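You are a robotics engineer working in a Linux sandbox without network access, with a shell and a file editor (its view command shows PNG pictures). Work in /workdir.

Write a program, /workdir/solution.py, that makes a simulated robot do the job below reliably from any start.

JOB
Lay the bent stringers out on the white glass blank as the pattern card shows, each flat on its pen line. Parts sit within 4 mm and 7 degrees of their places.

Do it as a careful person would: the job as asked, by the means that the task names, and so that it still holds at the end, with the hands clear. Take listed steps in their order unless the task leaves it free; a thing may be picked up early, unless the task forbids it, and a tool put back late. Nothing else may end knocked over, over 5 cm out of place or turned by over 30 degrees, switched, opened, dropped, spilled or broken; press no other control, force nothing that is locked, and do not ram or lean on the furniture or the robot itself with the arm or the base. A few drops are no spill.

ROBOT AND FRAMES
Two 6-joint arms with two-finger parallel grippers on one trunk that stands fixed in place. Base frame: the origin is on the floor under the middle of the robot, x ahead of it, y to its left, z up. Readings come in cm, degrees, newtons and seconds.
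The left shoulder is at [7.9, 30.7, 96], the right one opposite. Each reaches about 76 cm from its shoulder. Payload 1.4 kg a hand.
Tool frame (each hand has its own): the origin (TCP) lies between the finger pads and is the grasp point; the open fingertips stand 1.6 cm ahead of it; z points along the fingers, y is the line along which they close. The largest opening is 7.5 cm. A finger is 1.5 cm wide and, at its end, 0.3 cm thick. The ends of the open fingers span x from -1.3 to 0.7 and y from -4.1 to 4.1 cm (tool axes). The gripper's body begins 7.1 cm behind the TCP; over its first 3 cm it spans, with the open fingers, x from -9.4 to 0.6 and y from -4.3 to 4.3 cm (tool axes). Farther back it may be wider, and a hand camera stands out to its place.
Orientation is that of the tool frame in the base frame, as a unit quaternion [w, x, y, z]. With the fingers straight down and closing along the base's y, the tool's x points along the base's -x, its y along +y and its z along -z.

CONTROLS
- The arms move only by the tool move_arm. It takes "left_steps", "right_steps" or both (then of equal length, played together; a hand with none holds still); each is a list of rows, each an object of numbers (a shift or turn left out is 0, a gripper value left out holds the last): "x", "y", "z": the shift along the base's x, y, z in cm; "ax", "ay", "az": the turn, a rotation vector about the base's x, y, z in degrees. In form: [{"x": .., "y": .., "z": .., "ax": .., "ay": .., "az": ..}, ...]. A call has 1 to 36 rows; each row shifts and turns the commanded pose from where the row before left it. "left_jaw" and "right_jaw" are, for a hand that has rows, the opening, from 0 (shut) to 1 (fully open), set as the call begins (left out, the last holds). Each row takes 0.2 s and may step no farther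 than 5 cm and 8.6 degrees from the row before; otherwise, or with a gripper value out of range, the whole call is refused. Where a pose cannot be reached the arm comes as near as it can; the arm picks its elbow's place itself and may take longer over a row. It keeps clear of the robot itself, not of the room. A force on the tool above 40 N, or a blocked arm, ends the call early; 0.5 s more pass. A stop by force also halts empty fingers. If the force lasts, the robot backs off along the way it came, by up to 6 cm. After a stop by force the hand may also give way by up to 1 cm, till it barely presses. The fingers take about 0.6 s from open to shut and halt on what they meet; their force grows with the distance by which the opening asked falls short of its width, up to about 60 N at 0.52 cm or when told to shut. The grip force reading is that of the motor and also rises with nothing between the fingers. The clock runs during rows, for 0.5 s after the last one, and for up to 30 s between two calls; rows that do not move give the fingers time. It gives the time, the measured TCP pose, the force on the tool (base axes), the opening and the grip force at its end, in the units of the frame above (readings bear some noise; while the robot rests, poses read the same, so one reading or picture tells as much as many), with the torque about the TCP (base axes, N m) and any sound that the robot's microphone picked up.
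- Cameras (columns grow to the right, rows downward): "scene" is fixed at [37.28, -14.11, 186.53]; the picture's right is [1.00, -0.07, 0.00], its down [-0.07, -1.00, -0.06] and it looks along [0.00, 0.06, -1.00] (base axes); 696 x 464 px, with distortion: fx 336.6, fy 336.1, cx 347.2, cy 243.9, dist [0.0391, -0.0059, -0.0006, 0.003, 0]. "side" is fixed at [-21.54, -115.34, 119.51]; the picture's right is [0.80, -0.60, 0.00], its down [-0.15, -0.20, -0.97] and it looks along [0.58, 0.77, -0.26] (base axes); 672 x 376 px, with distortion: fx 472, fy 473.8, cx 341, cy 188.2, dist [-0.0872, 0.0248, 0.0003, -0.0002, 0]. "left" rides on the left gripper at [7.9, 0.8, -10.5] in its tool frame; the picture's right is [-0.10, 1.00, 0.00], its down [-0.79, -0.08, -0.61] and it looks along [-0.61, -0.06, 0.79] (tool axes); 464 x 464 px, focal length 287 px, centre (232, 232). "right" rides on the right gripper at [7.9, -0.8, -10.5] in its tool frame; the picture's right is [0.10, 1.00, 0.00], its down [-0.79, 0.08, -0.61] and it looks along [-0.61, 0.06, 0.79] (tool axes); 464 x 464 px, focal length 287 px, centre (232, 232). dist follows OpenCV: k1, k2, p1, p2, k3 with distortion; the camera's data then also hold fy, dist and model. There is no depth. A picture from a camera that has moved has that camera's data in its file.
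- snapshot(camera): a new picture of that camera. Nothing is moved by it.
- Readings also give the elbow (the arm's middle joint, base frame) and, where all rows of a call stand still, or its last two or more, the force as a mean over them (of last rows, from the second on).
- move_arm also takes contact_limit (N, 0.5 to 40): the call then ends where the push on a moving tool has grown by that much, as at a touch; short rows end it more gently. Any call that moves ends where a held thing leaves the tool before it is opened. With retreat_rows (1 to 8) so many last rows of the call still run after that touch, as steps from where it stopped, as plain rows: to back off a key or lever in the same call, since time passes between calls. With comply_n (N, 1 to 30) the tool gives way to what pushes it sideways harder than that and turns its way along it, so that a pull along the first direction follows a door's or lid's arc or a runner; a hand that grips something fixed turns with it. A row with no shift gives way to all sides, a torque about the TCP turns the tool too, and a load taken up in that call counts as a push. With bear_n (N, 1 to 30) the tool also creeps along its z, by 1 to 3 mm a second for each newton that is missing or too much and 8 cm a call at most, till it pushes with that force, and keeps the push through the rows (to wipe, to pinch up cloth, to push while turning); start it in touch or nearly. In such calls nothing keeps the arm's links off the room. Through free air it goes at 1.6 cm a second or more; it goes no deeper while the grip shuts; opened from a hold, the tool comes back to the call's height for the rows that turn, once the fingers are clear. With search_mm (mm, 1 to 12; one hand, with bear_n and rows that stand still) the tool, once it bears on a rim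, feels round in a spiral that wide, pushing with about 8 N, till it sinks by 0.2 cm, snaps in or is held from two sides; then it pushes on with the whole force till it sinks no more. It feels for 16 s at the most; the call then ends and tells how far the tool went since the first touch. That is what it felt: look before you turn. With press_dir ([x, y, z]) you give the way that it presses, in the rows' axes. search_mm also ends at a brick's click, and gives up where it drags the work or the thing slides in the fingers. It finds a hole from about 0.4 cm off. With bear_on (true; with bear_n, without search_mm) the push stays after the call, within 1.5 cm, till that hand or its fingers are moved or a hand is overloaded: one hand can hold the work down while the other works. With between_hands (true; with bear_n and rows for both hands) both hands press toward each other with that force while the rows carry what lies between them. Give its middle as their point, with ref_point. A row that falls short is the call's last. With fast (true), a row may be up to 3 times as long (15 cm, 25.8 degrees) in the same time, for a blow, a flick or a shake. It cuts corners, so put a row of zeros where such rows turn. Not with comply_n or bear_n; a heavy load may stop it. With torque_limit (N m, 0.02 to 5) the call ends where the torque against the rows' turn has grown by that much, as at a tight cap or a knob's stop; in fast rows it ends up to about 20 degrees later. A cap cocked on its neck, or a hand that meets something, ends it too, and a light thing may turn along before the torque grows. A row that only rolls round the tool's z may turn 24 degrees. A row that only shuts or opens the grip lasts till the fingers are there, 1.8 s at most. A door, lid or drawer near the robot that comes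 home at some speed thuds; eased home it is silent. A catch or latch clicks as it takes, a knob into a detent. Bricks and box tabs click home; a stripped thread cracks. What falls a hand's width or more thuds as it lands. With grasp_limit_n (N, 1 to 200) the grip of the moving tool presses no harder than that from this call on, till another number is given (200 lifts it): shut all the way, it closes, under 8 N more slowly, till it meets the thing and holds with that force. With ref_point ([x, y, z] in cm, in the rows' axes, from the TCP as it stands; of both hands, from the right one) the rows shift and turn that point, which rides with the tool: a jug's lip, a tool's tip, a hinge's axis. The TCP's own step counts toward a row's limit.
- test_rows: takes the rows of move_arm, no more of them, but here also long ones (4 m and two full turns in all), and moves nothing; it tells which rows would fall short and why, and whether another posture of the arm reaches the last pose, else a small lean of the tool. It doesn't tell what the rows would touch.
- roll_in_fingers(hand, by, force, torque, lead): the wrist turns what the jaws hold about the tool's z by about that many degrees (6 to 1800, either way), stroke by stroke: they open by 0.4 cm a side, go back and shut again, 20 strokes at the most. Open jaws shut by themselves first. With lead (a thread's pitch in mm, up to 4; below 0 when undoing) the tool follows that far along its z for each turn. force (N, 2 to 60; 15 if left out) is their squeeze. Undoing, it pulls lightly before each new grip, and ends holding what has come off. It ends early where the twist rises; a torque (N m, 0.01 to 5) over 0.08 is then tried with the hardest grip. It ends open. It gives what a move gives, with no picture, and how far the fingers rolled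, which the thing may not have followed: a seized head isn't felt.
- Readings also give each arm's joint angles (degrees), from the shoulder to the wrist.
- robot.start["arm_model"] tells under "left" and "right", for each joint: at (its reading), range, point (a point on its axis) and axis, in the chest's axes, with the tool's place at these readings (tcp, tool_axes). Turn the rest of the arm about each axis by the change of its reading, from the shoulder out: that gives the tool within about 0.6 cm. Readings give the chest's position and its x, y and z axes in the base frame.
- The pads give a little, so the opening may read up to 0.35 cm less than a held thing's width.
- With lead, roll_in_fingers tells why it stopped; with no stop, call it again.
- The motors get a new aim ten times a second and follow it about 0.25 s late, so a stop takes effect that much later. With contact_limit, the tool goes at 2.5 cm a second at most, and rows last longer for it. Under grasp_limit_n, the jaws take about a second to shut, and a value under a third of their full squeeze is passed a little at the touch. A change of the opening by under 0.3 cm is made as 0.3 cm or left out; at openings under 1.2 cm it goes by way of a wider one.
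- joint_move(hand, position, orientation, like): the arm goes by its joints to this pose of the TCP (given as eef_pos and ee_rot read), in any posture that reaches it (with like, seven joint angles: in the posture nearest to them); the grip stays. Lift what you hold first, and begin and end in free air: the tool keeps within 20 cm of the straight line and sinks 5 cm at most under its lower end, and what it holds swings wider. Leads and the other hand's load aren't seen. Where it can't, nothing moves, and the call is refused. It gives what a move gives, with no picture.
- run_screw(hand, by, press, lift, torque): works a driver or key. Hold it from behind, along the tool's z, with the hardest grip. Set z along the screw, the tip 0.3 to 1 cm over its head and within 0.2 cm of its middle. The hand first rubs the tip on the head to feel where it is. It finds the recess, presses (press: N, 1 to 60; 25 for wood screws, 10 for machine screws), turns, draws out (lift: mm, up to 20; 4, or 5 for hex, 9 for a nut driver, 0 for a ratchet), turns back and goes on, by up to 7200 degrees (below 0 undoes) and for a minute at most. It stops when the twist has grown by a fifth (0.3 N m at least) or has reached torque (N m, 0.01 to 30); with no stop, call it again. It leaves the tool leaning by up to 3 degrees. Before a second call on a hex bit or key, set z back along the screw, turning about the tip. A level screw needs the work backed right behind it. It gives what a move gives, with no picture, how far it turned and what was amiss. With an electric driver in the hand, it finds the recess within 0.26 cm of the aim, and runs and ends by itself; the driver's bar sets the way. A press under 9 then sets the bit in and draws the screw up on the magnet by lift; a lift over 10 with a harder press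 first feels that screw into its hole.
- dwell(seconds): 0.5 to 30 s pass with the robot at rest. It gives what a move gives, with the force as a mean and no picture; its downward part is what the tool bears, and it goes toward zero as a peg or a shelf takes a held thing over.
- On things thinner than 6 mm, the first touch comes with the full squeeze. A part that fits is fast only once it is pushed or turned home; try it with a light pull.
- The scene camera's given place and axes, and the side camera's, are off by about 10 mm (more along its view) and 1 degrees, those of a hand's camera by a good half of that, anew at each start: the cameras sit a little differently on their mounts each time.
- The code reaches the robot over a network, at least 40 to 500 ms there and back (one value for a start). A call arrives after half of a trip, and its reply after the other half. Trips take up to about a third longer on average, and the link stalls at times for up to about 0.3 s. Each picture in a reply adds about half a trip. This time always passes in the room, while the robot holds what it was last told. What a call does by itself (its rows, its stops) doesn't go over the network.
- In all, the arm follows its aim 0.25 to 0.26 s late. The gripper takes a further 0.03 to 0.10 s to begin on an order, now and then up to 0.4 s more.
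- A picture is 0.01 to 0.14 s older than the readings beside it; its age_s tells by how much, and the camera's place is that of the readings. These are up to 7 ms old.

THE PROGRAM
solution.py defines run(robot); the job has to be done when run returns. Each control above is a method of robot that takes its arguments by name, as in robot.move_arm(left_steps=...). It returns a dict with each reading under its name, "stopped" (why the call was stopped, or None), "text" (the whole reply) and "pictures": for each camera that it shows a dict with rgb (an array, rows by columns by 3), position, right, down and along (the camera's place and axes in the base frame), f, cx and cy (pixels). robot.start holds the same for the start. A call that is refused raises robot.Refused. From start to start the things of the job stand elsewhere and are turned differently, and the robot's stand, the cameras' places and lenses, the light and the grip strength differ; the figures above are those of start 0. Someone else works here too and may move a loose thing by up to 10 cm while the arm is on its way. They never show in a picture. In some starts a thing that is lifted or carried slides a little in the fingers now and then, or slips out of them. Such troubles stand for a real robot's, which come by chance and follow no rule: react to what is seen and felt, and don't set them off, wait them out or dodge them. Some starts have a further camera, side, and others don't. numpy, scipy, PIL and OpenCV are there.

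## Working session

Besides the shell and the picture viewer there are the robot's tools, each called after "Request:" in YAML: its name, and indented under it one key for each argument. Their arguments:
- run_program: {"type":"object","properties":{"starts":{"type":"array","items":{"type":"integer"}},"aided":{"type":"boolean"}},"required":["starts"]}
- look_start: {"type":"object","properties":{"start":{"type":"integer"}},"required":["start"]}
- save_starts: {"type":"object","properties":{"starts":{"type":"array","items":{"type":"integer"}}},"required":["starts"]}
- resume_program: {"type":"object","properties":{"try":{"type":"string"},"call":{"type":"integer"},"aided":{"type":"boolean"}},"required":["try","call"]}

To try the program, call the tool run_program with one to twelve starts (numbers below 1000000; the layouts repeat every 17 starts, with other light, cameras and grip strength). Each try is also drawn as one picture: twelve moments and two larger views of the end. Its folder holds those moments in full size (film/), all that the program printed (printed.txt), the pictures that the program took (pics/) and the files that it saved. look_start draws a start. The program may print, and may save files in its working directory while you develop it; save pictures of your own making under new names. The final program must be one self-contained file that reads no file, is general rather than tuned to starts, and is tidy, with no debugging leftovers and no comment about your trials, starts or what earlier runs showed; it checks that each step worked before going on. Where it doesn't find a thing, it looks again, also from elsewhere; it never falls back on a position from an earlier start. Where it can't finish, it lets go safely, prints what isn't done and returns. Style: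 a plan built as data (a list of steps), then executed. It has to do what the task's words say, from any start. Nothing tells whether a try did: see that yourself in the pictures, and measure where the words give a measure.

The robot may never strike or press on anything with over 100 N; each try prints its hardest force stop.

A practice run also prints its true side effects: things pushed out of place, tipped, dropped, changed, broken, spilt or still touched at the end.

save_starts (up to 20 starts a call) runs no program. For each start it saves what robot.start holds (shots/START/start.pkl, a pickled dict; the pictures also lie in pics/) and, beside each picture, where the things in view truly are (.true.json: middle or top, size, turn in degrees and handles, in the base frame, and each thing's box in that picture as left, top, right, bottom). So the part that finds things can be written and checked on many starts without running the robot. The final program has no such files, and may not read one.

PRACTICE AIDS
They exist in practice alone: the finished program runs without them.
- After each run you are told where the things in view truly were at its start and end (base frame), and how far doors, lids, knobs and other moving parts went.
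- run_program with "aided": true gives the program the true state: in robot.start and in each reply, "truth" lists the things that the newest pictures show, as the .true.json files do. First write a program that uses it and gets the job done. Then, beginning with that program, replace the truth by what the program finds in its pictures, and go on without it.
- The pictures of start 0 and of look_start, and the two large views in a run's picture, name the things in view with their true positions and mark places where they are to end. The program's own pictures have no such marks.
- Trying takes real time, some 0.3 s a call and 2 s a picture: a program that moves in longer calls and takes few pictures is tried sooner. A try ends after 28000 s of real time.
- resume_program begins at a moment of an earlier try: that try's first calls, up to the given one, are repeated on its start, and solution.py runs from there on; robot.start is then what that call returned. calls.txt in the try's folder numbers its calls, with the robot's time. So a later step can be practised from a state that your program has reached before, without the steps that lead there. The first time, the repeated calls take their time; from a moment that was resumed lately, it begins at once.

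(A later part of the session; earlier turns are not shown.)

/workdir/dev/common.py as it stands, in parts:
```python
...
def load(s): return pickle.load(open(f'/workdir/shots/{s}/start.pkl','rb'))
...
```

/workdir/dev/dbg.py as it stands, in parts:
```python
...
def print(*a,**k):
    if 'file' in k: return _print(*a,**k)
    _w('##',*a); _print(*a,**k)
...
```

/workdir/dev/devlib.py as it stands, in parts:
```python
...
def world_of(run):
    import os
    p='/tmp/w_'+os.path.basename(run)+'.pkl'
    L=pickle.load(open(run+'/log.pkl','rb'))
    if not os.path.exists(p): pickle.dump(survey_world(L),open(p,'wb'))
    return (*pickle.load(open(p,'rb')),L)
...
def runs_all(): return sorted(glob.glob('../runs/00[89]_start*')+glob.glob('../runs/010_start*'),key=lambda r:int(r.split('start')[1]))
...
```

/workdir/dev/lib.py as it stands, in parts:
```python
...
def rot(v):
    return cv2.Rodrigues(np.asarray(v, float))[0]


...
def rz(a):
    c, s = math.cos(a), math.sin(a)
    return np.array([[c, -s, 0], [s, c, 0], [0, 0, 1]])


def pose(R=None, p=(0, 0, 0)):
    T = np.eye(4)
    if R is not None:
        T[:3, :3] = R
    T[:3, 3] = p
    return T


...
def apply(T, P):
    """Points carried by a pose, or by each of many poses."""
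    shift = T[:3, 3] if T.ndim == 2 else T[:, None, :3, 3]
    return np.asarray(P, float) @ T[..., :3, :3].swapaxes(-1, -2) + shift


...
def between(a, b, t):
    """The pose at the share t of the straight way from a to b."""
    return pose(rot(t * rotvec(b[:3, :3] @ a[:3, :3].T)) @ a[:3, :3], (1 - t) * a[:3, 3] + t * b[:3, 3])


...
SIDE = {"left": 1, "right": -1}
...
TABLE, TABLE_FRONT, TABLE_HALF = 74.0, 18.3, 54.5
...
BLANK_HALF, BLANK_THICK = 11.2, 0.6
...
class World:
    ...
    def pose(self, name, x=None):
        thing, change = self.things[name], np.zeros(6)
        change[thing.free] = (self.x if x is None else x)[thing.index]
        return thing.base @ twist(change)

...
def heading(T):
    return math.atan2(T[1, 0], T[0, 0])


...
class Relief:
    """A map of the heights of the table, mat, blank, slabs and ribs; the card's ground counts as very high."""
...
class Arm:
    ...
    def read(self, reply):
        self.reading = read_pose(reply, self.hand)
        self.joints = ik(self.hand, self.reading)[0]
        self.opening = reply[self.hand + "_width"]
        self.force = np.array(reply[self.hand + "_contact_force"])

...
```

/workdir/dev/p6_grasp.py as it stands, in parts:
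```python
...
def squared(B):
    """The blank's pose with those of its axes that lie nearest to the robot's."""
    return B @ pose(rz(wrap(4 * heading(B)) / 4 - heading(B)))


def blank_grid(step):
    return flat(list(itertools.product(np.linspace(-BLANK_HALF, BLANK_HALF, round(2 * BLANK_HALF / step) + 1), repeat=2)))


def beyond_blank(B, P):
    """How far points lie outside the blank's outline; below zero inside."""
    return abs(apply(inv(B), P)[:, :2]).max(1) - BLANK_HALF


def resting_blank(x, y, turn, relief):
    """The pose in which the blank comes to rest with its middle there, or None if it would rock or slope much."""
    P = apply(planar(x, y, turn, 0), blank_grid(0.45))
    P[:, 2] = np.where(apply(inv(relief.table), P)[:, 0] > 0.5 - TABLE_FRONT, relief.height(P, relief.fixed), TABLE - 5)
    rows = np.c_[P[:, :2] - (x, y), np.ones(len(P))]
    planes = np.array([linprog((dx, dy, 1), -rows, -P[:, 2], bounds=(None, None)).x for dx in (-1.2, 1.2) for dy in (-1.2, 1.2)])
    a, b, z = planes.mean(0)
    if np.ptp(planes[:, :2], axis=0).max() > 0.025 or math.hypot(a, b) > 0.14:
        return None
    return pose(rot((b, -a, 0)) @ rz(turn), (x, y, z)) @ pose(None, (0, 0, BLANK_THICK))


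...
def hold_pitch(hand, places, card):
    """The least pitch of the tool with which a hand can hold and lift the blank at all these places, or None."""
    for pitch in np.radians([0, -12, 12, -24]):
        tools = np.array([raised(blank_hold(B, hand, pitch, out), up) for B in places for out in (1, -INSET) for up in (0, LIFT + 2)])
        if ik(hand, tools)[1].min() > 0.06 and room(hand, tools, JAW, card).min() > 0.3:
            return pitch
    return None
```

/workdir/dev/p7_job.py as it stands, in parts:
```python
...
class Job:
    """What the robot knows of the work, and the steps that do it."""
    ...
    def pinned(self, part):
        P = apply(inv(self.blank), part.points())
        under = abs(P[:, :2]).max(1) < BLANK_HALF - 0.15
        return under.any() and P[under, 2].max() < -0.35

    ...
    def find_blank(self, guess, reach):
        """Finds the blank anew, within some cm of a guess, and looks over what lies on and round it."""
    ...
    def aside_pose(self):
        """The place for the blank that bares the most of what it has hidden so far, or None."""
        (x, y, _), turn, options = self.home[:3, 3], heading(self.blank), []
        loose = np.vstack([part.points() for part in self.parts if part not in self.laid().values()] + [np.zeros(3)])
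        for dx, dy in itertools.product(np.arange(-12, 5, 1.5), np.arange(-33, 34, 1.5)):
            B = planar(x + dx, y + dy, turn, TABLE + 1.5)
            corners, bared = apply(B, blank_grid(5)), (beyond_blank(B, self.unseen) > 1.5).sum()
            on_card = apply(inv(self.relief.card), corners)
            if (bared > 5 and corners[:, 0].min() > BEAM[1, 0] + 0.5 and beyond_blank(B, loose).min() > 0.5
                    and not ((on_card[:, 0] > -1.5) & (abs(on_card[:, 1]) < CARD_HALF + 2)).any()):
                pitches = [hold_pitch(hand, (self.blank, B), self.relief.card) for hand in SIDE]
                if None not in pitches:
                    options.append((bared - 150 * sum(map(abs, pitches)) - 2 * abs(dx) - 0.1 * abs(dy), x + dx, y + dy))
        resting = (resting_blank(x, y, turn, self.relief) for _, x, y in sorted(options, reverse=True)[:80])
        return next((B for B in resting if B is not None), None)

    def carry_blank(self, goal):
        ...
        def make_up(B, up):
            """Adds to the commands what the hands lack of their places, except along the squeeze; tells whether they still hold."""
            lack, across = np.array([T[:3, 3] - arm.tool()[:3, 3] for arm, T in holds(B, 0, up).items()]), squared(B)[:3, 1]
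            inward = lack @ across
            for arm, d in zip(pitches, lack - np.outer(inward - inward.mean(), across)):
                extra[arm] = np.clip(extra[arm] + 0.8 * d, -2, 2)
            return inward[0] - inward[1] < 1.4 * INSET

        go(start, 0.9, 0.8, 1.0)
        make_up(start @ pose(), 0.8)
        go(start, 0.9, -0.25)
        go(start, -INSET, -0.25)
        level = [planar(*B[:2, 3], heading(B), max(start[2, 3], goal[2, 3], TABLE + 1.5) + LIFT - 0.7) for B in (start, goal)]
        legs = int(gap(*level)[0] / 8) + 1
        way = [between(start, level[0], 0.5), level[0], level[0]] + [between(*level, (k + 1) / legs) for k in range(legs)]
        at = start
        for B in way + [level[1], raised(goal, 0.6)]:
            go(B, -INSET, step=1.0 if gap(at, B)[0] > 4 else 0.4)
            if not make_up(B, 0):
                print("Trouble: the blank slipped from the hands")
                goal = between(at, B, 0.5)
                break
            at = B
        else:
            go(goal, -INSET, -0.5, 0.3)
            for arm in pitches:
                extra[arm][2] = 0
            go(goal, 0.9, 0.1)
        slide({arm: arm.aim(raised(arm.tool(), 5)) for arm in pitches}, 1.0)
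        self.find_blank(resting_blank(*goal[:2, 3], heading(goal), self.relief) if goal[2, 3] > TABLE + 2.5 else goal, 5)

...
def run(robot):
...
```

```bash
cd /workdir/dev && cat p4_parts.py dbg.py devlib.py build.sh t17.py
```

```text
# ------------------------------------------------------------ the stringers

CHANNEL = {"black": 0, "red": 1, "orange": 1, "green": 2, "blue": 3}
COLOURS = [(0.4, 0.9, 0.26), (2.27, 0.5, 0.18), (-1.92, 0.5, 0.22)]    # hue, its range, usual strength
UNSEEN = np.float32(200)
SHAPES = {kind: line - line.mean(0) for kind, line in PATTERN}


class Relief:
    """A map of the heights of the table, mat, blank, slabs and ribs; the card's ground counts as very high."""

    CELL, CORNER, SIZE = 0.1, np.array([0.0, -90.0]), (1000, 1700)

    def __init__(self, world):
        self.map = np.full(self.SIZE, TABLE, np.float32)
        for name in ("mat", "left", "right", "blank"):
            self.fixed = self.map.copy()
            if name in world.things:
                T = world.pose(name)
                self.fill(T, world.things[name].rim)
                for x, y, hx, hy in world.things[name].ribs:
                    self.fill(T, rectangle(hx, hy, RIB_HEIGHT, (x, y)))
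        self.table = world.pose("mat") if "mat" in world.things else planar(*world.middle() - (4, 0), 0, TABLE)
        self.card = world.card()
        self.fill(self.card, rectangle(25, CARD_HALF + 0.4, 30.0, (24.6, 0)))

    def cells(self, P):
        return (P[..., 1::-1] - self.CORNER[::-1]) / self.CELL

    def fill(self, T, rim):
        P, mask = apply(T, rim), np.zeros(self.SIZE, np.uint8)
        fill_hull(mask, self.cells(P))
        i, j = np.nonzero(mask)
        xy = np.c_[i, j] * self.CELL + self.CORNER
        self.map[i, j] = np.maximum(self.map[i, j], P[0, 2] - (xy - P[0, :2]) @ T[:2, 2] / T[2, 2])

    def height(self, P, heights=None):
        return sample(self.map if heights is None else heights, self.cells(np.asarray(P)), TABLE, True)


def plane_to_picture(view, corner, cell, z):
    """The homography from the cells (column along y, row along x) of a level grid to a hand camera's pixels."""
    K = np.array([[view.f[0], 0, view.centre[0]], [0, view.f[1], view.centre[1]], [0, 0, 1]])
    return K @ view.T[:3, :3].T @ np.c_[(0, cell, 0), (cell, 0, 0), np.r_[corner, z] - view.T[:3, 3]]


def disc(radius):
    return cv2.getStructuringElement(cv2.MORPH_ELLIPSE, (2 * radius + 1,) * 2)


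def blur(image, sigma):
    return cv2.GaussianBlur(image, (0, 0), sigma)


def mark_rods(view, relief):
    """Gives a located view, for each colour and pixel, its evidence of a rod, how much that counts, and above what height."""
    size = view.log.shape[::-1]
    ground = np.full(view.log.shape, TABLE, np.float32)
    walls = np.zeros(view.log.shape, np.uint8)
    for z in TABLE + np.arange(0.05, 3.0, 0.1):
        top = cv2.warpPerspective(relief.map, plane_to_picture(view, relief.CORNER, relief.CELL, z), size,
                                  flags=cv2.INTER_NEAREST, borderValue=TABLE)
        ground[top > z], walls[top > z] = z, top[top > z] > z + 0.13
    u, v = np.meshgrid(*((np.arange(n) - c) / f for n, c, f in zip(size, view.centre, view.f)))
    rays = np.dstack([u, v, np.ones_like(u)]) @ view.T[:3, :3].T
    depth = (view.T[2, 3] - TABLE) / np.maximum(-rays[..., 2], 0.01)
    x, y, _ = apply(inv(relief.table), view.T[:3, 3] + rays * depth[..., None]).transpose(2, 0, 1)
    ground[(ground > TABLE + 2.9) | (view.hidden > 0) | (depth > 46) | (abs(y) > TABLE_HALF)] = UNSEEN
    low = ground < TABLE + 0.3
    steps = cv2.morphologyEx(ground, cv2.MORPH_GRADIENT, disc(3)) > 0.12
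    walls[x < 0.3 - TABLE_FRONT] = 1
    view.ground = [np.where((cv2.dilate(walls, disc(2)) > 0) | (steps & low), UNSEEN, ground)] + [ground] * 3

    rgb = view.rgb.astype(np.float32)
    logs = np.log(blur(rgb, 0.7) + 0.06 * np.percentile(rgb, 99) + 4)
    chroma = logs - np.roll(logs, -1, 2)
    chroma -= (cv2.medianBlur(np.clip(chroma * 100 + 128, 0, 255).astype(np.uint8), 21) - 127.5) / 100
    strength, hue = np.hypot(chroma[..., 0], chroma[..., 1]), np.arctan2(chroma[..., 1], chroma[..., 0])
    colours = [strength / usual * np.clip(1 + (span - abs(wrap(hue - h))) / 0.4, 0, 1) for h, span, usual in COLOURS]
    grey = rgb.mean(2) + 3
    dark = (1 - grey / cv2.morphologyEx(blur(grey, 0.7), cv2.MORPH_CLOSE, disc(7))) / 0.6
    usual = cv2.medianBlur(np.clip(grey, 0, 255).astype(np.uint8), 15) + 0.5
    odd = abs(blur(grey, 0.4) - usual) / usual / 0.22
    width = np.clip(2 * ROD * view.f[0] / (depth - 1), 1, 6)
    view.rods = [ridges(e.astype(np.float32), width) for e in [np.where(low, odd, dark)] + colours]
    view.rods[0] *= np.clip(2 - blur(strength, 1.0) / 0.09, 0, 1)
    near = np.clip(1.7 - depth / 40, 0, 1)
    votes = [cv2.dilate(vote(e), disc(1)) for e in view.rods]
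    view.yes = [(100 * near * v).astype(np.uint8) for v in votes]
    view.say = [(100 * near * (1 - 0.55 * low * (1 - votes[0]))).astype(np.uint8)] + [(100 * near).astype(np.uint8)] * 3


def ridges(image, width, sigma=1.5):
    """How much each pixel looks like the middle of a bright line that wide; 1 for a line of height 1."""
    smooth = blur(image, sigma)
    xx, yy, xy, x, y = (cv2.Sobel(smooth, -1, i, j, scale=s) for i, j, s in
                        ((2, 0, 0.25), (0, 2, 0.25), (1, 1, 0.25), (1, 0, 0.125), (0, 1, 0.125)))
    root = np.hypot((xx - yy) / 2, xy)
    across, along = root - (xx + yy) / 2, -root - (xx + yy) / 2
    spread = sigma ** 2 + 0.9 + width ** 2 / 12
    height = (across - 0.5 * abs(along)) * spread ** 1.5 * 2.5 / width
    off_middle = np.hypot(x, y) / np.maximum(across, 1e-6)
    return (np.maximum(height, 0) * np.clip(1.6 - off_middle / 1.2, 0, 1)).astype(np.float32)


def vote(evidence):
    return np.clip((evidence - 0.25) / 0.3, 0, 1)


class Sweep:
    """For each colour, how well the views agree on a rod at each point above a rectangle of the table."""

    CELL, LEVELS, DOUBT = 0.17, 24, 0.25

    def __init__(self, views, low, high):
        self.origin = np.r_[low, TABLE + 0.1]
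        rows, columns = ((np.asarray(high) - low) / self.CELL + 1).astype(int)
        self.agreed = np.zeros((4, rows, columns, self.LEVELS), np.float32)
        for level in range(self.LEVELS):
            z = self.origin[2] + level * self.CELL
            sums = np.zeros((6, rows, columns), np.uint16)
            for view in views:
                H = plane_to_picture(view, low, self.CELL, z)
                front = np.add.outer(H[2, 1] * np.arange(rows) + H[2, 2], H[2, 0] * np.arange(columns)) > 0
                seen = [ground < z for ground in view.ground[:2]]
                for total, image, k in zip(sums, view.yes + view.say[:2], (0, 1, 1, 1, 0, 1)):
                    total += front * cv2.warpPerspective(image * seen[k], H, (columns, rows),
                                                         flags=cv2.WARP_INVERSE_MAP | cv2.INTER_LINEAR)
            self.agreed[..., level] = (sums[:4] / 100 + self.DOUBT) / (sums[[4, 5, 5, 5]] / 100 + 1)

    def cloud(self, channel):
        """The points at which the views agree best."""
        agreed = self.agreed[channel]
        found = agreed.max(2) > 0.56
        return np.c_[np.argwhere(found), agreed[found].argmax(1)] * self.CELL + self.origin

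    def guesses(self, kind, count=40):
        """Parts laid through random triples of the cloud's points, two on one leg and one on the next; the best ones."""
        cloud, shape, random = self.cloud(CHANNEL[kind]), SHAPES[kind], np.random.default_rng(0)
        if len(cloud) < 12:
            return []
        anchors = random.permutation(cloud)[:2500]
        near = cKDTree(anchors).query(anchors, 260, distance_upper_bound=5.5)[1]
        agreed = np.pad(self.agreed[CHANNEL[kind]], 1, constant_values=self.DOUBT)
        samples = along_lines([shape], 0.3, 0.2)[0]
        scores, poses = np.zeros(len(anchors)), np.tile(np.eye(4), (len(anchors), 1, 1))
        bends = list(itertools.product(range(1, len(shape) - 1), (1, -1)))
        for k, order in bends * (120 // len(bends)):
            x, leg = unit(shape[k + order] - shape[k]), unit(shape[k - order] - shape[k])
            y = unit(leg - (leg @ x) * x)
            b, c = anchors[near[np.arange(len(near)), random.integers((near < len(near)).sum(1), size=(2, len(near)))]] - anchors
            u = units(b)
            v = c - (c * u).sum(1, keepdims=True) * u
            along = (c * u).sum(1) - np.linalg.norm(v, axis=1) * (leg @ x) / (leg @ y)
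            u, along = u * np.sign(-along)[:, None], -abs(along)
            T = poses_of(np.stack([u, units(v), np.cross(u, units(v))], 2), anchors + u * along[:, None])
            some = np.flatnonzero((np.linalg.norm(b, axis=1) > 1) & (np.linalg.norm(v, axis=1) > 0.8) & (abs(T[:, 2, 2]) > 0.6))
            T = T[some] @ inv(pose(np.c_[x, y, np.cross(x, y)], shape[k]))
            cells = np.round((T[:, :3, :3] @ samples.T + T[:, :3, 3:] - self.origin[:, None]) / self.CELL).astype(int) + 1
            score = agreed[tuple(np.clip(cells[:, i], 0, agreed.shape[i] - 1) for i in range(3))].mean(1)
            better = score > scores[some]
            scores[some[better]], poses[some[better]] = score[better], T[better]
        left, parts = np.argsort(-scores)[:(scores > 0.42).sum()], []
        P = apply(poses, samples[::2])
        while len(left) and len(parts) < count:
            parts.append(Part(kind, poses[left[0]]))
            left = left[line_distance(P[left], parts[-1].line()).max(1) > 0.9]
        return parts


def line_distance(P, line):
    """The distance of points from a polyline."""
    a, d = line[:-1], np.diff(line, axis=0)
    D = np.asarray(P)[..., None, :] - a
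    t = np.clip((D * d).sum(-1) / ((d * d).sum(-1) + 1e-9), 0, 1)
    return np.linalg.norm(D - t[..., None] * d, axis=-1).min(-1)


def rigid_fit(P, Q):
    """The pose that best carries the points P to Q."""
    u, _, v = np.linalg.svd((Q - Q.mean(0)).T @ (P - P.mean(0)))
    R = u @ np.diag([1, 1, np.linalg.det(u @ v)]) @ v
    return pose(R, Q.mean(0) - R @ P.mean(0))


def overhang(P, middle):
    """How far, seen from above, a point lies outside the hull of others; below zero inside."""
    return -cv2.pointPolygonTest(cv2.convexHull(P[:, :2].astype(np.float32)), tuple(middle[:2]), True)


class Part:
    """A stringer and where it lies."""

    def __init__(self, kind, T):
        self.kind, self.T, self.shape = kind, T, SHAPES[kind]
        self.samples, self.ways, self.legs = along_lines([self.shape], 0.25, 0.35)
        self.merit, self.stale, self.fresh, self.target = 1.0, False, False, None

    def line(self):
        return apply(self.T, self.shape)

    def points(self):
        return along_lines([self.line()], 0.2, 0)[0]

    def distance(self, other):
        """How near two parts come to each other, seen from above."""
        return line_distance(self.points()[:, :2], other.line()[:, :2]).min()

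    def height_over(self, other):
        """How much higher than another part this one is where they cross, or None."""
        P, Q = self.points(), other.points()
        far, k = cKDTree(Q[:, :2]).query(P[:, :2])
        return (P[:, 2] - Q[k, 2])[far < 0.3].max() if far.min() < 0.3 else None

    def rests_on(self, relief):
        """Whether the part could lie so: on top of things or under the blank, neither sunk nor afloat."""
        P = self.points()
        gaps = P[:, 2] - ROD - relief.height(P)
        return P[:, 2].min() > TABLE - 0.9 and gaps.min() < 0.9 and np.percentile(P[:, 2] - relief.height(P, relief.fixed), 20) > -0.3

    def balanced(self, relief, others):
        """Whether the part's middle is borne by what it touches."""
        P = self.points()
        touching = P[:, 2] - relief.height(P) < ROD + 0.45
        for other in others:
            touching |= line_distance(P, other.line()) < 0.55
        return touching.any() and overhang(P[touching], P.mean(0)) < 0.8

    def seen_in(self, view, P):
        uv = view.project(P)
        return (sample(view.ground[CHANNEL[self.kind]], uv, UNSEEN, True) < P[:, 2] + 0.12) \
            & ((P - view.T[:3, 3]) @ view.T[:3, 2] > 3)

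    def fit(self, views, reaches=(0.35, 0.2, 0.12), spread=(0.1, 0.1, 0.1, 0.3, 0.3, 0.3), frame=None):
        """Moves the part onto its lines in the views; the spread tells how far it may turn and shift in the frame."""
        frame = pose(None, self.T[:3, 3]) if frame is None else frame
        x, first = np.zeros(6), inv(frame) @ self.T
        for reach in reaches:
            H = np.diag(np.array(spread, float) ** -2)
            g = H @ x
            P, ways = apply(self.T, self.samples), self.ways @ self.T[:3, :3].T
            for view in views:
                show = self.seen_in(view, P)
                if show.sum() < 3:
                    continue
                scale = view.f[0] / np.linalg.norm(P[show] - view.T[:3, 3], axis=1)
                pixels = np.maximum(reach * scale, 1.5)
                cut = Across(view, P[show], ways[show], int(pixels.max()) + 2, spread=1)
                response = sample(view.rods[CHANNEL[self.kind]], cut.places, 0).mean(2)
                offset, height = cut.peaks(response, response > 0.3, pixels)
                J = pixel_jacobian(view, view.T, P[show], cut.normal) @ adjoint(frame)
                w = vote(height) / (1 + (2 * offset / pixels) ** 2) / (0.4 + 0.002 * scale ** 2 * show.sum() ** 0.5)
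                H += J.T @ (J * w[:, None])
                g -= J.T @ (w * offset)
            x -= np.linalg.solve(H, g)
            self.T = frame @ twist(x) @ first
        return self

    def track(self, view, spread, frame):
        """Finds the part in one view, within some spreads of its pose; gives the share of it that shows there."""
        steps = np.random.default_rng(0).normal(size=(6000, 6)) * np.linspace(0, 1.6, 6000)[:, None]
        T = frame @ poses_of(Rotation.from_rotvec((steps * spread)[:, :3]).as_matrix(), (steps * spread)[:, 3:]) \
            @ inv(frame) @ self.T
        uv = view.project(apply(T, self.samples[::2]))
        evidence = blur(cv2.dilate(vote(view.rods[CHANNEL[self.kind]]), disc(1)), 1.0)
        evidence[view.hidden > 0] = 0.5
        self.T = T[np.argmax(sample(evidence, uv, 0.5).mean(1) - 0.006 * (steps ** 2).sum(1))]
        self.fit([view], (0.25, 0.15, 0.1), spread, frame)
        total, count = self.votes([view])
        shares = (np.bincount(self.legs, total) + 0.5) / (np.bincount(self.legs, count) + 1.0)
        return min(total.sum() / (count.sum() + 1.0), shares.min() + 0.3)

    def votes(self, views, taken=None):
        """For each sample point the views' votes for a rod, and all their votes."""
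        P, k = apply(self.T, self.samples), CHANNEL[self.kind]
        sums = np.zeros((2, len(P)))
        for i, view in enumerate(views):
            show = self.seen_in(view, P)
            if show.any():
                uv = view.project(P)
                if taken is not None:
                    show &= sample(taken[i], uv, 1, True) == 0
                sums += [show * sample(image, uv, 0) / 100 for image in (view.yes[k], view.say[k])]
        return sums

    def support(self, views, taken=None):
        """The length (cm) on each leg that the views bear out, and the whole length that they speak against."""
        total, count = self.votes(views, taken)
        agreed, weight = total / (count + 1e-6), np.minimum(count / min(len(views), 1.6), 1)
        return (0.25 * np.bincount(self.legs, weight * np.clip(agreed / 0.4 - 0.75, 0, 1)),
                0.25 * (weight * np.clip(1.5 - agreed / 0.4, 0, 1)).sum())


def find_parts(views, relief, low, high, known=()):
    """The stringers, besides the known ones, that the views show within a rectangle of the table."""
    sweep = Sweep(views, low, high)
    taken = [np.zeros(view.log.shape, np.uint8) for view in views]
    options = [guess.fit(views) for kind in SHAPES for guess in sweep.guesses(kind)]
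    options = [part for part in options if part.rests_on(relief)]

    def merit(part):
        legs, against = part.support(views, taken)
        part.bent = np.sort(legs)[-2] > 0.7 and against < 0.3 * legs.sum()
        part.merit = (legs.sum() - 1.5 * against) / (0.25 * len(part.samples))
        return legs.sum() - 1.5 * against + 2 * part.bent - 2.5

    def take(part):
        for view, mask in zip(views, taken):
            view.draw(mask, part.line(), 4)

    for part in known:
        take(part)
    chosen = []
    while options:
        merits = [merit(part) for part in options]
        best = options[int(np.argmax(merits))]
        if max(merits) > 0:
            chosen.append(best)
            take(best)
        options = [part for part, m in zip(options, merits) if m > 0 and part is not best]
    return [part for part in chosen if part.bent
            and (part.merit > 0.8 or part.balanced(relief, [other for other in [*chosen, *known] if other is not part]))]


# ---- development log
import pickle, time
np.set_printoptions(precision=2,suppress=True,linewidth=200)
_LOG=open('debug.txt','w'); _T0=time.time(); _N=[0]; _VIEWS=[]; _FIT=['']; _REP=[]
_NAMES={'long corner stringer':'black','short corner stringer':'red','hook stringer':'orange','square loop stringer':'green','zigzag stringer':'blue'}
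def _w(*a): print(f"[{_N[0]}]",*a,file=_LOG,flush=True)
_print=print
def print(*a,**k):
    if 'file' in k: return _print(*a,**k)
    _w('##',*a); _print(*a,**k)
def _slim(v): return dict(rgb=cv2.imencode('.jpg',v.rgb,[1,92])[1],T=v.T,f=v.f,centre=v.centre,hand=v.hand,opening=v.opening,joints=v.joints,n=_N[0],lines=[])
def _c(p): return p.T[:3,3].round(1)
def note(tag,*a):
    if tag=='look': _VIEWS.append(_slim(a[0])); _VIEWS[-1]['tag']='look'; _VIEWS[-1]['fit']={'blank':_FIT[0]}; _VIEWS[-1]['slack']=a[0].slack
    elif tag=='locate':
        _FIT[0]=f'{a[1]}/{a[2]}'
        if a[2][0]>=8 and a[1][0]<0.6*a[2][0]: _w('   weak',_FIT[0],a[0].slack)
    elif tag=='check':
        job=a[0]; _w('CHECK',len(job.laid()),' '.join(f'{t}:{m[0]:.2f}/{m[1]:.0f}' for t,p in job.laid().items() for m in [misfit(p,job.line(t))]))
    elif tag=='parts':
        job,views=a; _w('PARTS',len(job.parts),len(views),' '.join(f"{p.kind[:3]}{_c(p)}{p.merit:.2f}" for p in job.parts if not hasattr(p,'_m')))
        for p in job.parts: p._m=p.merit
        if len(views)<13:
            for v in views: _VIEWS.append(_slim(v)); _VIEWS[-1]['tag']='scan'; _VIEWS[-1]['lines']=[p.line() for p in job.parts]
    elif tag=='pick':
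        job,m,share,g=a; _VIEWS[-1]['tag']='pick'; _VIEWS[-1]['lines']=[m.part.line()]
        _w(f"PICK v{len(_VIEWS)-1} {m.part.kind} {_c(m.part)} ->{m.goal.target} {m.hand} cost {m.cost:.1f} open {m.opening} pr {m.pressed} z {m.tool[:3,2]} share {share:.2f} moved {g[0]:.2f} {g[1]:.1f} t={time.time()-_T0:.0f}")
    elif tag=='shut':
        arm,tool=a; _w(f"  shut w {arm.opening:.2f} off {apply(inv(tool),arm.tool()[:3,3])} F {arm.force.round(0)}")
    elif tag=='hover':
        arm,share,off,g,grip=a; _VIEWS[-1]['tag']='hover'; _VIEWS[-1]['lines']=[p.line() for p in _JOB[0].parts]
        _w(f"  hover v{len(_VIEWS)-1} share {share:.2f} off {off} ang {g[1]:.1f} grip {grip[:3,3]} n {grip[:3,2]} F {arm.force.round(0)} sl {_VIEWS[-1]['slack']} {_VIEWS[-1]['fit']['blank']}")
    elif tag=='laid':
        job,m,share=a; _VIEWS[-1]['tag']='laid'; _VIEWS[-1]['lines']=[p.line() for p in job.parts]
        _w(f"  laid v{len(_VIEWS)-1} share {share:.2f}",'' if m.goal.target is None else np.round(misfit(m.part,job.line(m.goal.target)),2),len(job.laid()))
    elif tag=='end':
        job=a[0]; _w('END',len(job.laid()),job.world.pose('blank')[:3,3],f"t={time.time()-_T0:.0f}")
    else: _w(tag,*a)
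_JOB=[None]; _init=Job.__init__
def _i(self,robot): _JOB[0]=self; _init(self,robot)
Job.__init__=_i
class _R:
    def __init__(s,r): s._r=r; s.start=r.start; s.Refused=r.Refused
    def __getattr__(s,k):
        f=getattr(s._r,k)
        def g(**o):
            _N[0]+=1; r=f(**o)
            _REP.append((k,o,{q:({c:{x:y for x,y in p.items() if x!='rgb'} for c,p in v.items()} if q=='pictures' else v) for q,v in r.items() if q!='text'},{h:m.command for h,m in _JOB[0].arms.items()}))
            return r
        return g
_run=run
def run(robot):
    try: _run(_R(robot))
    finally:
        pickle.dump(_VIEWS,open('views.pkl','wb')); pickle.dump((robot.start,_REP),open('replies.pkl','wb'))
        j=_JOB[0]; pickle.dump(dict(parts=[(p.kind,p.T) for p in j.parts],x=j.world.x,blank=j.world.pose('blank')),open('end.pkl','wb'))
from lib import *; from common import save; import pickle,time,sys,glob,warnings
warnings.simplefilter('ignore')
np.set_printoptions(precision=2,suppress=True,linewidth=170)
def topv(v,T,half,ppc,z):
    g=(np.arange(int(2*half*ppc))+.5)/ppc-half; X,Y=np.meshgrid(g,-g)
    uv=v.project(apply(T,np.stack([X,Y,X*0+z],-1))); im=sample(v.rgb.astype(np.float32),uv); im[sample(v.hidden,uv,1,True)>0]=np.nan; return im
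def survey_world(L):
    mounts={h:inv(read_pose(L['start'],h))@View(L['start']['pictures'][h]).T for h in SIDE}
    W=World(mounts); l,b,r=L['layout']
    W.put('blank',blank_at(planar(b[0],b[1],b[2]-np.pi/2,74.85),pen=False))
    for n,q in (('left',l),('right',r)): W.put(n,slab_at(planar(q[0],q[1],q[2]-np.pi/2,75)))
    V=[hand_view(e['pic'],e['h'],e['w'],mounts[e['h']]) for e in L['views']]
    build_world(W,V)
    return W,V
def draw_lines(im,v,lines,col,k=1,dots=False):
    for line in lines:
        P=along_lines([line],0.25,0)[0]; ok=(P-v.T[:3,3])@v.T[:3,2]>2
        for u,w in (v.project(P[ok])+.5)*k-.5:
            if 0<=u<im.shape[1] and 0<=w<im.shape[0]: im[int(round(w))%im.shape[0],int(round(u))%im.shape[1]]=col
def bright(rgb):
    return (255*np.clip(rgb/np.percentile(rgb,99.5),0,1)**0.7).astype(np.uint8)
def sheet(ims,n,path='/tmp/a.png'):
    ims=list(ims)+[ims[0]*0]*(-len(ims)%n)
    save(path,np.vstack([np.hstack(ims[i:i+n]) for i in range(0,len(ims),n)]))
def world_of(run):
    import os
    p='/tmp/w_'+os.path.basename(run)+'.pkl'
    L=pickle.load(open(run+'/log.pkl','rb'))
    if not os.path.exists(p): pickle.dump(survey_world(L),open(p,'wb'))
    return (*pickle.load(open(p,'rb')),L)
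NAMES={'long corner stringer':'black','short corner stringer':'red','hook stringer':'orange','square loop stringer':'green','zigzag stringer':'blue'}
def runs_all(): return sorted(glob.glob('../runs/00[89]_start*')+glob.glob('../runs/010_start*'),key=lambda r:int(r.split('start')[1]))
def truths(L):
    th={}
    for T in L['truth']:
        for t in (T if isinstance(T,list) else T['things']): th[(t['name'],tuple(t['centre']))]=t
    return list(th.values())
def bbox_centre(p):
    return apply(p.T,(p.shape.max(0)+p.shape.min(0))/2)
def pic_of(run,n):
    import json
    f=glob.glob(f'{run}/pics/{n:03d}_*.json')[0]; d=json.load(open(f)); d['rgb']=cv2.imread(f[:-4]+'png')[...,::-1].copy(); return f.split('_')[-1][:-5],d
#!/bin/bash
# build.sh [extra files]: library -> lib.py ; library + extra -> ../solution.py
cd /workdir/dev; cat p[0-9]_*.py > lib.py; cat lib.py "$@" > ../solution.py
from devlib import *
from multiprocessing import Pool
def job(run):
    cv2.setNumThreads(1)
    W,V,L=world_of(run); R=Relief(W)
    for v in V: mark_rods(v,R)
    m=W.middle(); t=time.time(); parts=find_parts(V,R,m-(22,54),m+(27,54)); stubs=[]; t=time.time()-t
    pickle.dump((parts,stubs),open('/tmp/p_'+run.split('/')[-1]+'.pkl','wb'))
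    T=truths(L); b=[x for x in T if 'blank' in x['name']][0]; off=W.pose('blank')[:3,3]-b['centre']-(0,0,.3)
    T=[x for x in T if x['name'] in NAMES]; s=f"{run[8:]} t={t:.0f} n={len(parts)}/{len(T)}"
    used=set(); dz=[]
    for x in T:
        c=[(np.linalg.norm((bbox_centre(p)-x['centre']-off)[:2]),i) for i,p in enumerate(parts) if p.kind==NAMES[x['name']] and i not in used]
        if c and min(c)[0]<1.8: used.add(min(c)[1]); dz.append(bbox_centre(parts[min(c)[1]])[2]-x['centre'][2])
        else: s+=f"\n   MISS {NAMES[x['name']]} {x['centre']} tilt {x['tilt']}"
    s+=f"  dz {np.min(dz):.2f}..{np.max(dz):.2f} min merit {np.sort([p.merit for i,p in enumerate(parts) if i in used])[:3]}"
    for i,p in enumerate(parts):
        if i not in used: s+=f"\n   EXTRA {p.kind} {bbox_centre(p)} {p.merit:.2f}"
    s+='  unsure '+' '.join(f"{p.kind}{bbox_centre(p).round(0)}{p.merit:.1f}" for p in stubs[:6])+f' ({len(stubs)})'
    return s
if __name__=='__main__':
    R=[r for r in runs_all() if len(sys.argv)<2 or r.split('start')[1] in sys.argv[1:]]
    with Pool(2) as p:
        for s in p.imap(job,R): print(s,flush=True)
```

```bash
cd /workdir/dev && python3 - <<'E'
import re
s=open('p6_grasp.py').read()
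s=s.replace('''    """The pose in which the blank comes to rest with its middle there, or None if it would rock or slope much."""''','''    """The pose in which the blank comes to rest with its middle there, and whether it neither rocks nor slopes much."""''')
s=s.replace('''    if np.ptp(planes[:, :2], axis=0).max() > 0.025 or math.hypot(a, b) > 0.14:
        return None
    return pose(rot((b, -a, 0)) @ rz(turn), (x, y, z)) @ pose(None, (0, 0, BLANK_THICK))
''','''    firm = np.ptp(planes[:, :2], axis=0).max() < 0.025 and math.hypot(a, b) < 0.14
    return pose(rot((b, -a, 0)) @ rz(turn), (x, y, z)) @ pose(None, (0, 0, BLANK_THICK)), firm
''')
open('p6_grasp.py','w').write(s)
s=open('p7_job.py').read()
s=s.replace("return next((B for B in resting if B is not None), None)","return next((B for B, firm in resting if firm), None)")
s=s.replace("make_up(start @ pose(), 0.8)","make_up(start, 0.8)")
s=s.replace('''                goal = between(at, B, 0.5)
''','''                goal = resting_blank(*between(at, B, 0.5)[:2, 3], heading(at), self.relief)[0]
''')
s=s.replace("self.find_blank(resting_blank(*goal[:2, 3], heading(goal), self.relief) if goal[2, 3] > TABLE + 2.5 else goal, 5)","self.find_blank(goal, 5)")
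open('p7_job.py','w').write(s)
E
./build.sh dbg.py
cat > t43.py <<'E'
from devlib import *
from multiprocessing import Pool
def fake(run):
    W,V,L=world_of(run)
    j=Job.__new__(Job); j.world=W; j.relief=Relief(W); j.blank=j.home=W.pose('blank'); j.unseen=apply(j.home,blank_grid(1.0))
    j.misses=[]; j.tries=[0]*14; j.parkings=0
    j.parts=pickle.load(open('/tmp/p_'+run.split('/')[-1]+'.pkl','rb'))[0]
    return j,L
def job(run):
    cv2.setNumThreads(1)
    j,L=fake(run)
    allp=j.parts
    j.parts=[p for p in allp if j.pinned(p)]
    s=f"{run[8:]} blank {j.blank[:3,3]} n {j.blank[:3,2]} head {np.degrees(heading(squared(j.blank))):.0f} pinned {[p.kind for p in j.parts]} n={len(allp)}"
    for k in range(3):
        t=time.time(); B=j.aside_pose(); t=time.time()-t
        if B is None: s+=f"\n   none t={t:.1f} unseen {len(j.unseen)}"; break
        n=len(j.unseen); j.unseen=j.unseen[beyond_blank(B,j.unseen)<1.5]
        s+=f"\n   {B[:3,3]} n {B[:3,2]} t={t:.1f} bares {n-len(j.unseen)}/{n} pitch {[np.degrees(hold_pitch(h,(j.blank,B),j.relief.card)).round() for h in SIDE]}"
        j.blank=B
    return s
if __name__=='__main__':
    R=[r for r in runs_all() if len(sys.argv)<2 or r.split('start')[1] in sys.argv[1:]]
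    with Pool(2) as p:
        for s in p.imap(job,R): print(s,flush=True)
E
export OMP_NUM_THREADS=1 OPENBLAS_NUM_THREADS=1; ls /tmp/p_* /tmp/w_* | wc -l; time python3 t43.py 1 2 8 9 10
```

```text
34
009_start1 blank [45.57 -1.18 74.95] n [0.01 0.   1.  ] head 5 pinned [] n=12
   [ 39.57 -26.68  76.3 ] n [0. 0. 1.] t=1.2 bares 529/529 pitch [np.float64(-12.0), np.float64(0.0)]
   none t=0.0 unseen 0
009_start2 blank [49.13 -0.03 75.01] n [ 0.02 -0.    1.  ] head -5 pinned [] n=12
   [ 40.13 -24.03  76.3 ] n [0. 0. 1.] t=0.7 bares 529/529 pitch [np.float64(-12.0), np.float64(0.0)]
   none t=0.0 unseen 0
008_start8 blank [ 32.11 -12.58  75.14] n [-0.01 -0.    1.  ] head 26 pinned [] n=11
   [32.11 14.42 76.3 ] n [0. 0. 1.] t=0.3 bares 529/529 pitch [np.float64(12.0), np.float64(-12.0)]
   none t=0.0 unseen 0
010_start9 blank [ 38.85 -17.05  75.07] n [ 0.   -0.02  1.  ] head 1 pinned ['red', 'red'] n=13
   [38.85  9.95 76.3 ] n [0. 0. 1.] t=0.5 bares 529/529 pitch [np.float64(0.0), np.float64(0.0)]
   none t=0.0 unseen 0
010_start10 blank [ 42.66 -11.53  75.01] n [-0.01 -0.01  1.  ] head -18 pinned ['black', 'black'] n=13
   [42.66 18.47 76.3 ] n [0. 0. 1.] t=0.5 bares 529/529 pitch [np.float64(-12.0), np.float64(0.0)]
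   none t=0.0 unseen 0
real	0m3.017s
user	0m4.413s
sys	0m0.549s
```

Request:
run_program:
  starts: [3,9]

```text
start 3: the program ran to its end; ended at 865 s after 489 calls; force stops 1, the hardest at 40 N; side effects: none; picture: runs/018_start3/film.png
truly, at the start (base frame, cm): white glass blank middle [43.5, -12.5, 74.5], turned -90.0 degrees; long corner stringer middle [48.4, 15.4, 74.8], turned 38.0 degrees; long corner stringer middle [40.9, 13.2, 76.0], turned 99.0 degrees; long corner stringer middle [45.1, -15.6, 74.9], turned -150.0 degrees; long corner stringer middle [49.5, 20.0, 75.8], turned -49.0 degrees; hook stringer middle [34.6, 9.4, 75.8], turned -94.0 degrees; hook stringer middle [42.6, 8.8, 75.8], turned -94.0 degrees; short corner stringer middle [33.6, -6.6, 74.9], turned 113.0 degrees; short corner stringer middle [49.9, -10.9, 75.0], turned -71.0 degrees; short corner stringer middle [37.3, -15.7, 74.9], turned 76.0 degrees; short corner stringer middle [49.6, -32.9, 75.8], turned -41.0 degrees; square loop stringer middle [49.6, -12.0, 74.9], turned 136.0 degrees; square loop stringer middle [40.6, -18.7, 74.9], turned -168.0 degrees; zigzag stringer middle [46.3, -44.8, 75.8], turned -86.0 degrees; zigzag stringer middle [51.0, -44.4, 75.8], turned -86.0 degrees; ribbed cooling slab middle [40.9, 15.9, 74.8], turned -94.0 degrees
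truly, at the end (base frame, cm): white glass blank middle [43.5, -12.5, 74.5], turned -90.0 degrees; long corner stringer middle [50.5, -5.4, 74.9], turned 0.0 degrees; long corner stringer middle [36.5, -5.6, 74.9], turned 89.0 degrees; long corner stringer middle [50.5, -19.7, 74.9], turned -89.0 degrees; long corner stringer middle [36.6, -19.5, 74.9], turned -180.0 degrees; hook stringer middle [44.5, -13.3, 74.9], turned 0.0 degrees; hook stringer middle [42.7, -11.7, 74.9], turned 180.0 degrees; short corner stringer middle [35.3, -4.2, 74.9], turned 90.0 degrees; short corner stringer middle [51.6, -4.2, 74.9], turned 0.0 degrees; short corner stringer middle [35.4, -20.9, 74.9], turned -180.0 degrees; short corner stringer middle [51.7, -20.7, 74.9], turned -90.0 degrees; square loop stringer middle [51.7, -12.5, 74.9], turned 0.0 degrees; square loop stringer middle [35.3, -12.4, 74.9], turned 180.0 degrees; zigzag stringer middle [43.5, -19.6, 74.9], turned -90.0 degrees; zigzag stringer middle [43.3, -5.4, 74.9], turned 90.0 degrees; yellow pane middle [29.0, 67.5, 80.2], turned -180.0 degrees
Trouble: the arm stopped: stopped in row 1 (right hand): the force on the tool passed its limit at 40 N (the readings are from after the stop); the commanded pose is now the measured one
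Trouble: the fingers do not hold the orange stringer; they are 0.60 cm apart

start 9: the program ran to its end; ended at 1822 s after 939 calls; force stops 0; side effects: none; picture: runs/018_start9/film.png
truly, at the start (base frame, cm): white glass blank middle [38.9, -17.0, 74.6], turned 1.0 degrees; long corner stringer middle [55.8, 21.1, 74.9], turned -33.0 degrees; long corner stringer middle [45.9, -15.8, 75.1], turned -74.0 degrees; long corner stringer middle [50.6, 18.5, 75.8], turned -56.0 degrees; hook stringer middle [34.4, 10.0, 75.8], turned -101.0 degrees; hook stringer middle [42.3, 8.4, 75.8], turned -101.0 degrees; short corner stringer middle [51.9, -15.1, 74.3], turned 60.0 degrees; short corner stringer middle [52.7, -12.4, 74.3], turned 5.0 degrees; short corner stringer middle [47.0, -3.7, 74.3], turned 26.0 degrees; short corner stringer middle [53.0, -36.7, 75.8], turned -43.0 degrees; square loop stringer middle [33.5, -32.6, 74.6], turned -149.0 degrees; square loop stringer middle [41.8, -31.3, 74.8], turned 127.0 degrees; zigzag stringer middle [49.1, -48.4, 75.8], turned -88.0 degrees; zigzag stringer middle [53.9, -48.3, 75.8], turned -88.0 degrees; matchbox middle [38.0, 55.0, 74.9], turned -20.0 degrees; yellow pane middle [29.0, 67.5, 80.2], turned -180.0 degrees
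truly, at the end (base frame, cm): white glass blank middle [39.0, -17.3, 74.5], turned 2.0 degrees; long corner stringer middle [45.7, -10.3, 74.9], turned 2.0 degrees; long corner stringer middle [32.2, -24.5, 74.9], turned -88.0 degrees; long corner stringer middle [46.0, -24.0, 74.9], turned -89.0 degrees; long corner stringer middle [31.7, -10.7, 74.9], turned 92.0 degrees; hook stringer middle [39.8, -16.6, 74.9], turned 92.0 degrees; hook stringer middle [38.1, -18.4, 74.9], turned -89.0 degrees; short corner stringer middle [30.9, -25.9, 74.9], turned -178.0 degrees; short corner stringer middle [47.4, -25.1, 74.9], turned 2.0 degrees; short corner stringer middle [46.9, -9.0, 74.9], turned 1.0 degrees; short corner stringer middle [30.5, -9.3, 74.9], turned 92.0 degrees; square loop stringer middle [39.2, -25.4, 74.9], turned -89.0 degrees; square loop stringer middle [38.6, -9.2, 74.9], turned 92.0 degrees; zigzag stringer middle [46.2, -17.1, 74.9], turned 2.0 degrees; zigzag stringer middle [31.7, -17.6, 74.9], turned -178.0 degrees; yellow pane middle [29.0, 67.5, 80.2], turned -180.0 degrees
Trouble: the fingers do not hold the green stringer; they are 0.00 cm apart
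Trouble: the fingers do not hold the green stringer; they are 0.00 cm apart
Trouble: the blank is not where it was
Trouble: the blank is not where it was
```

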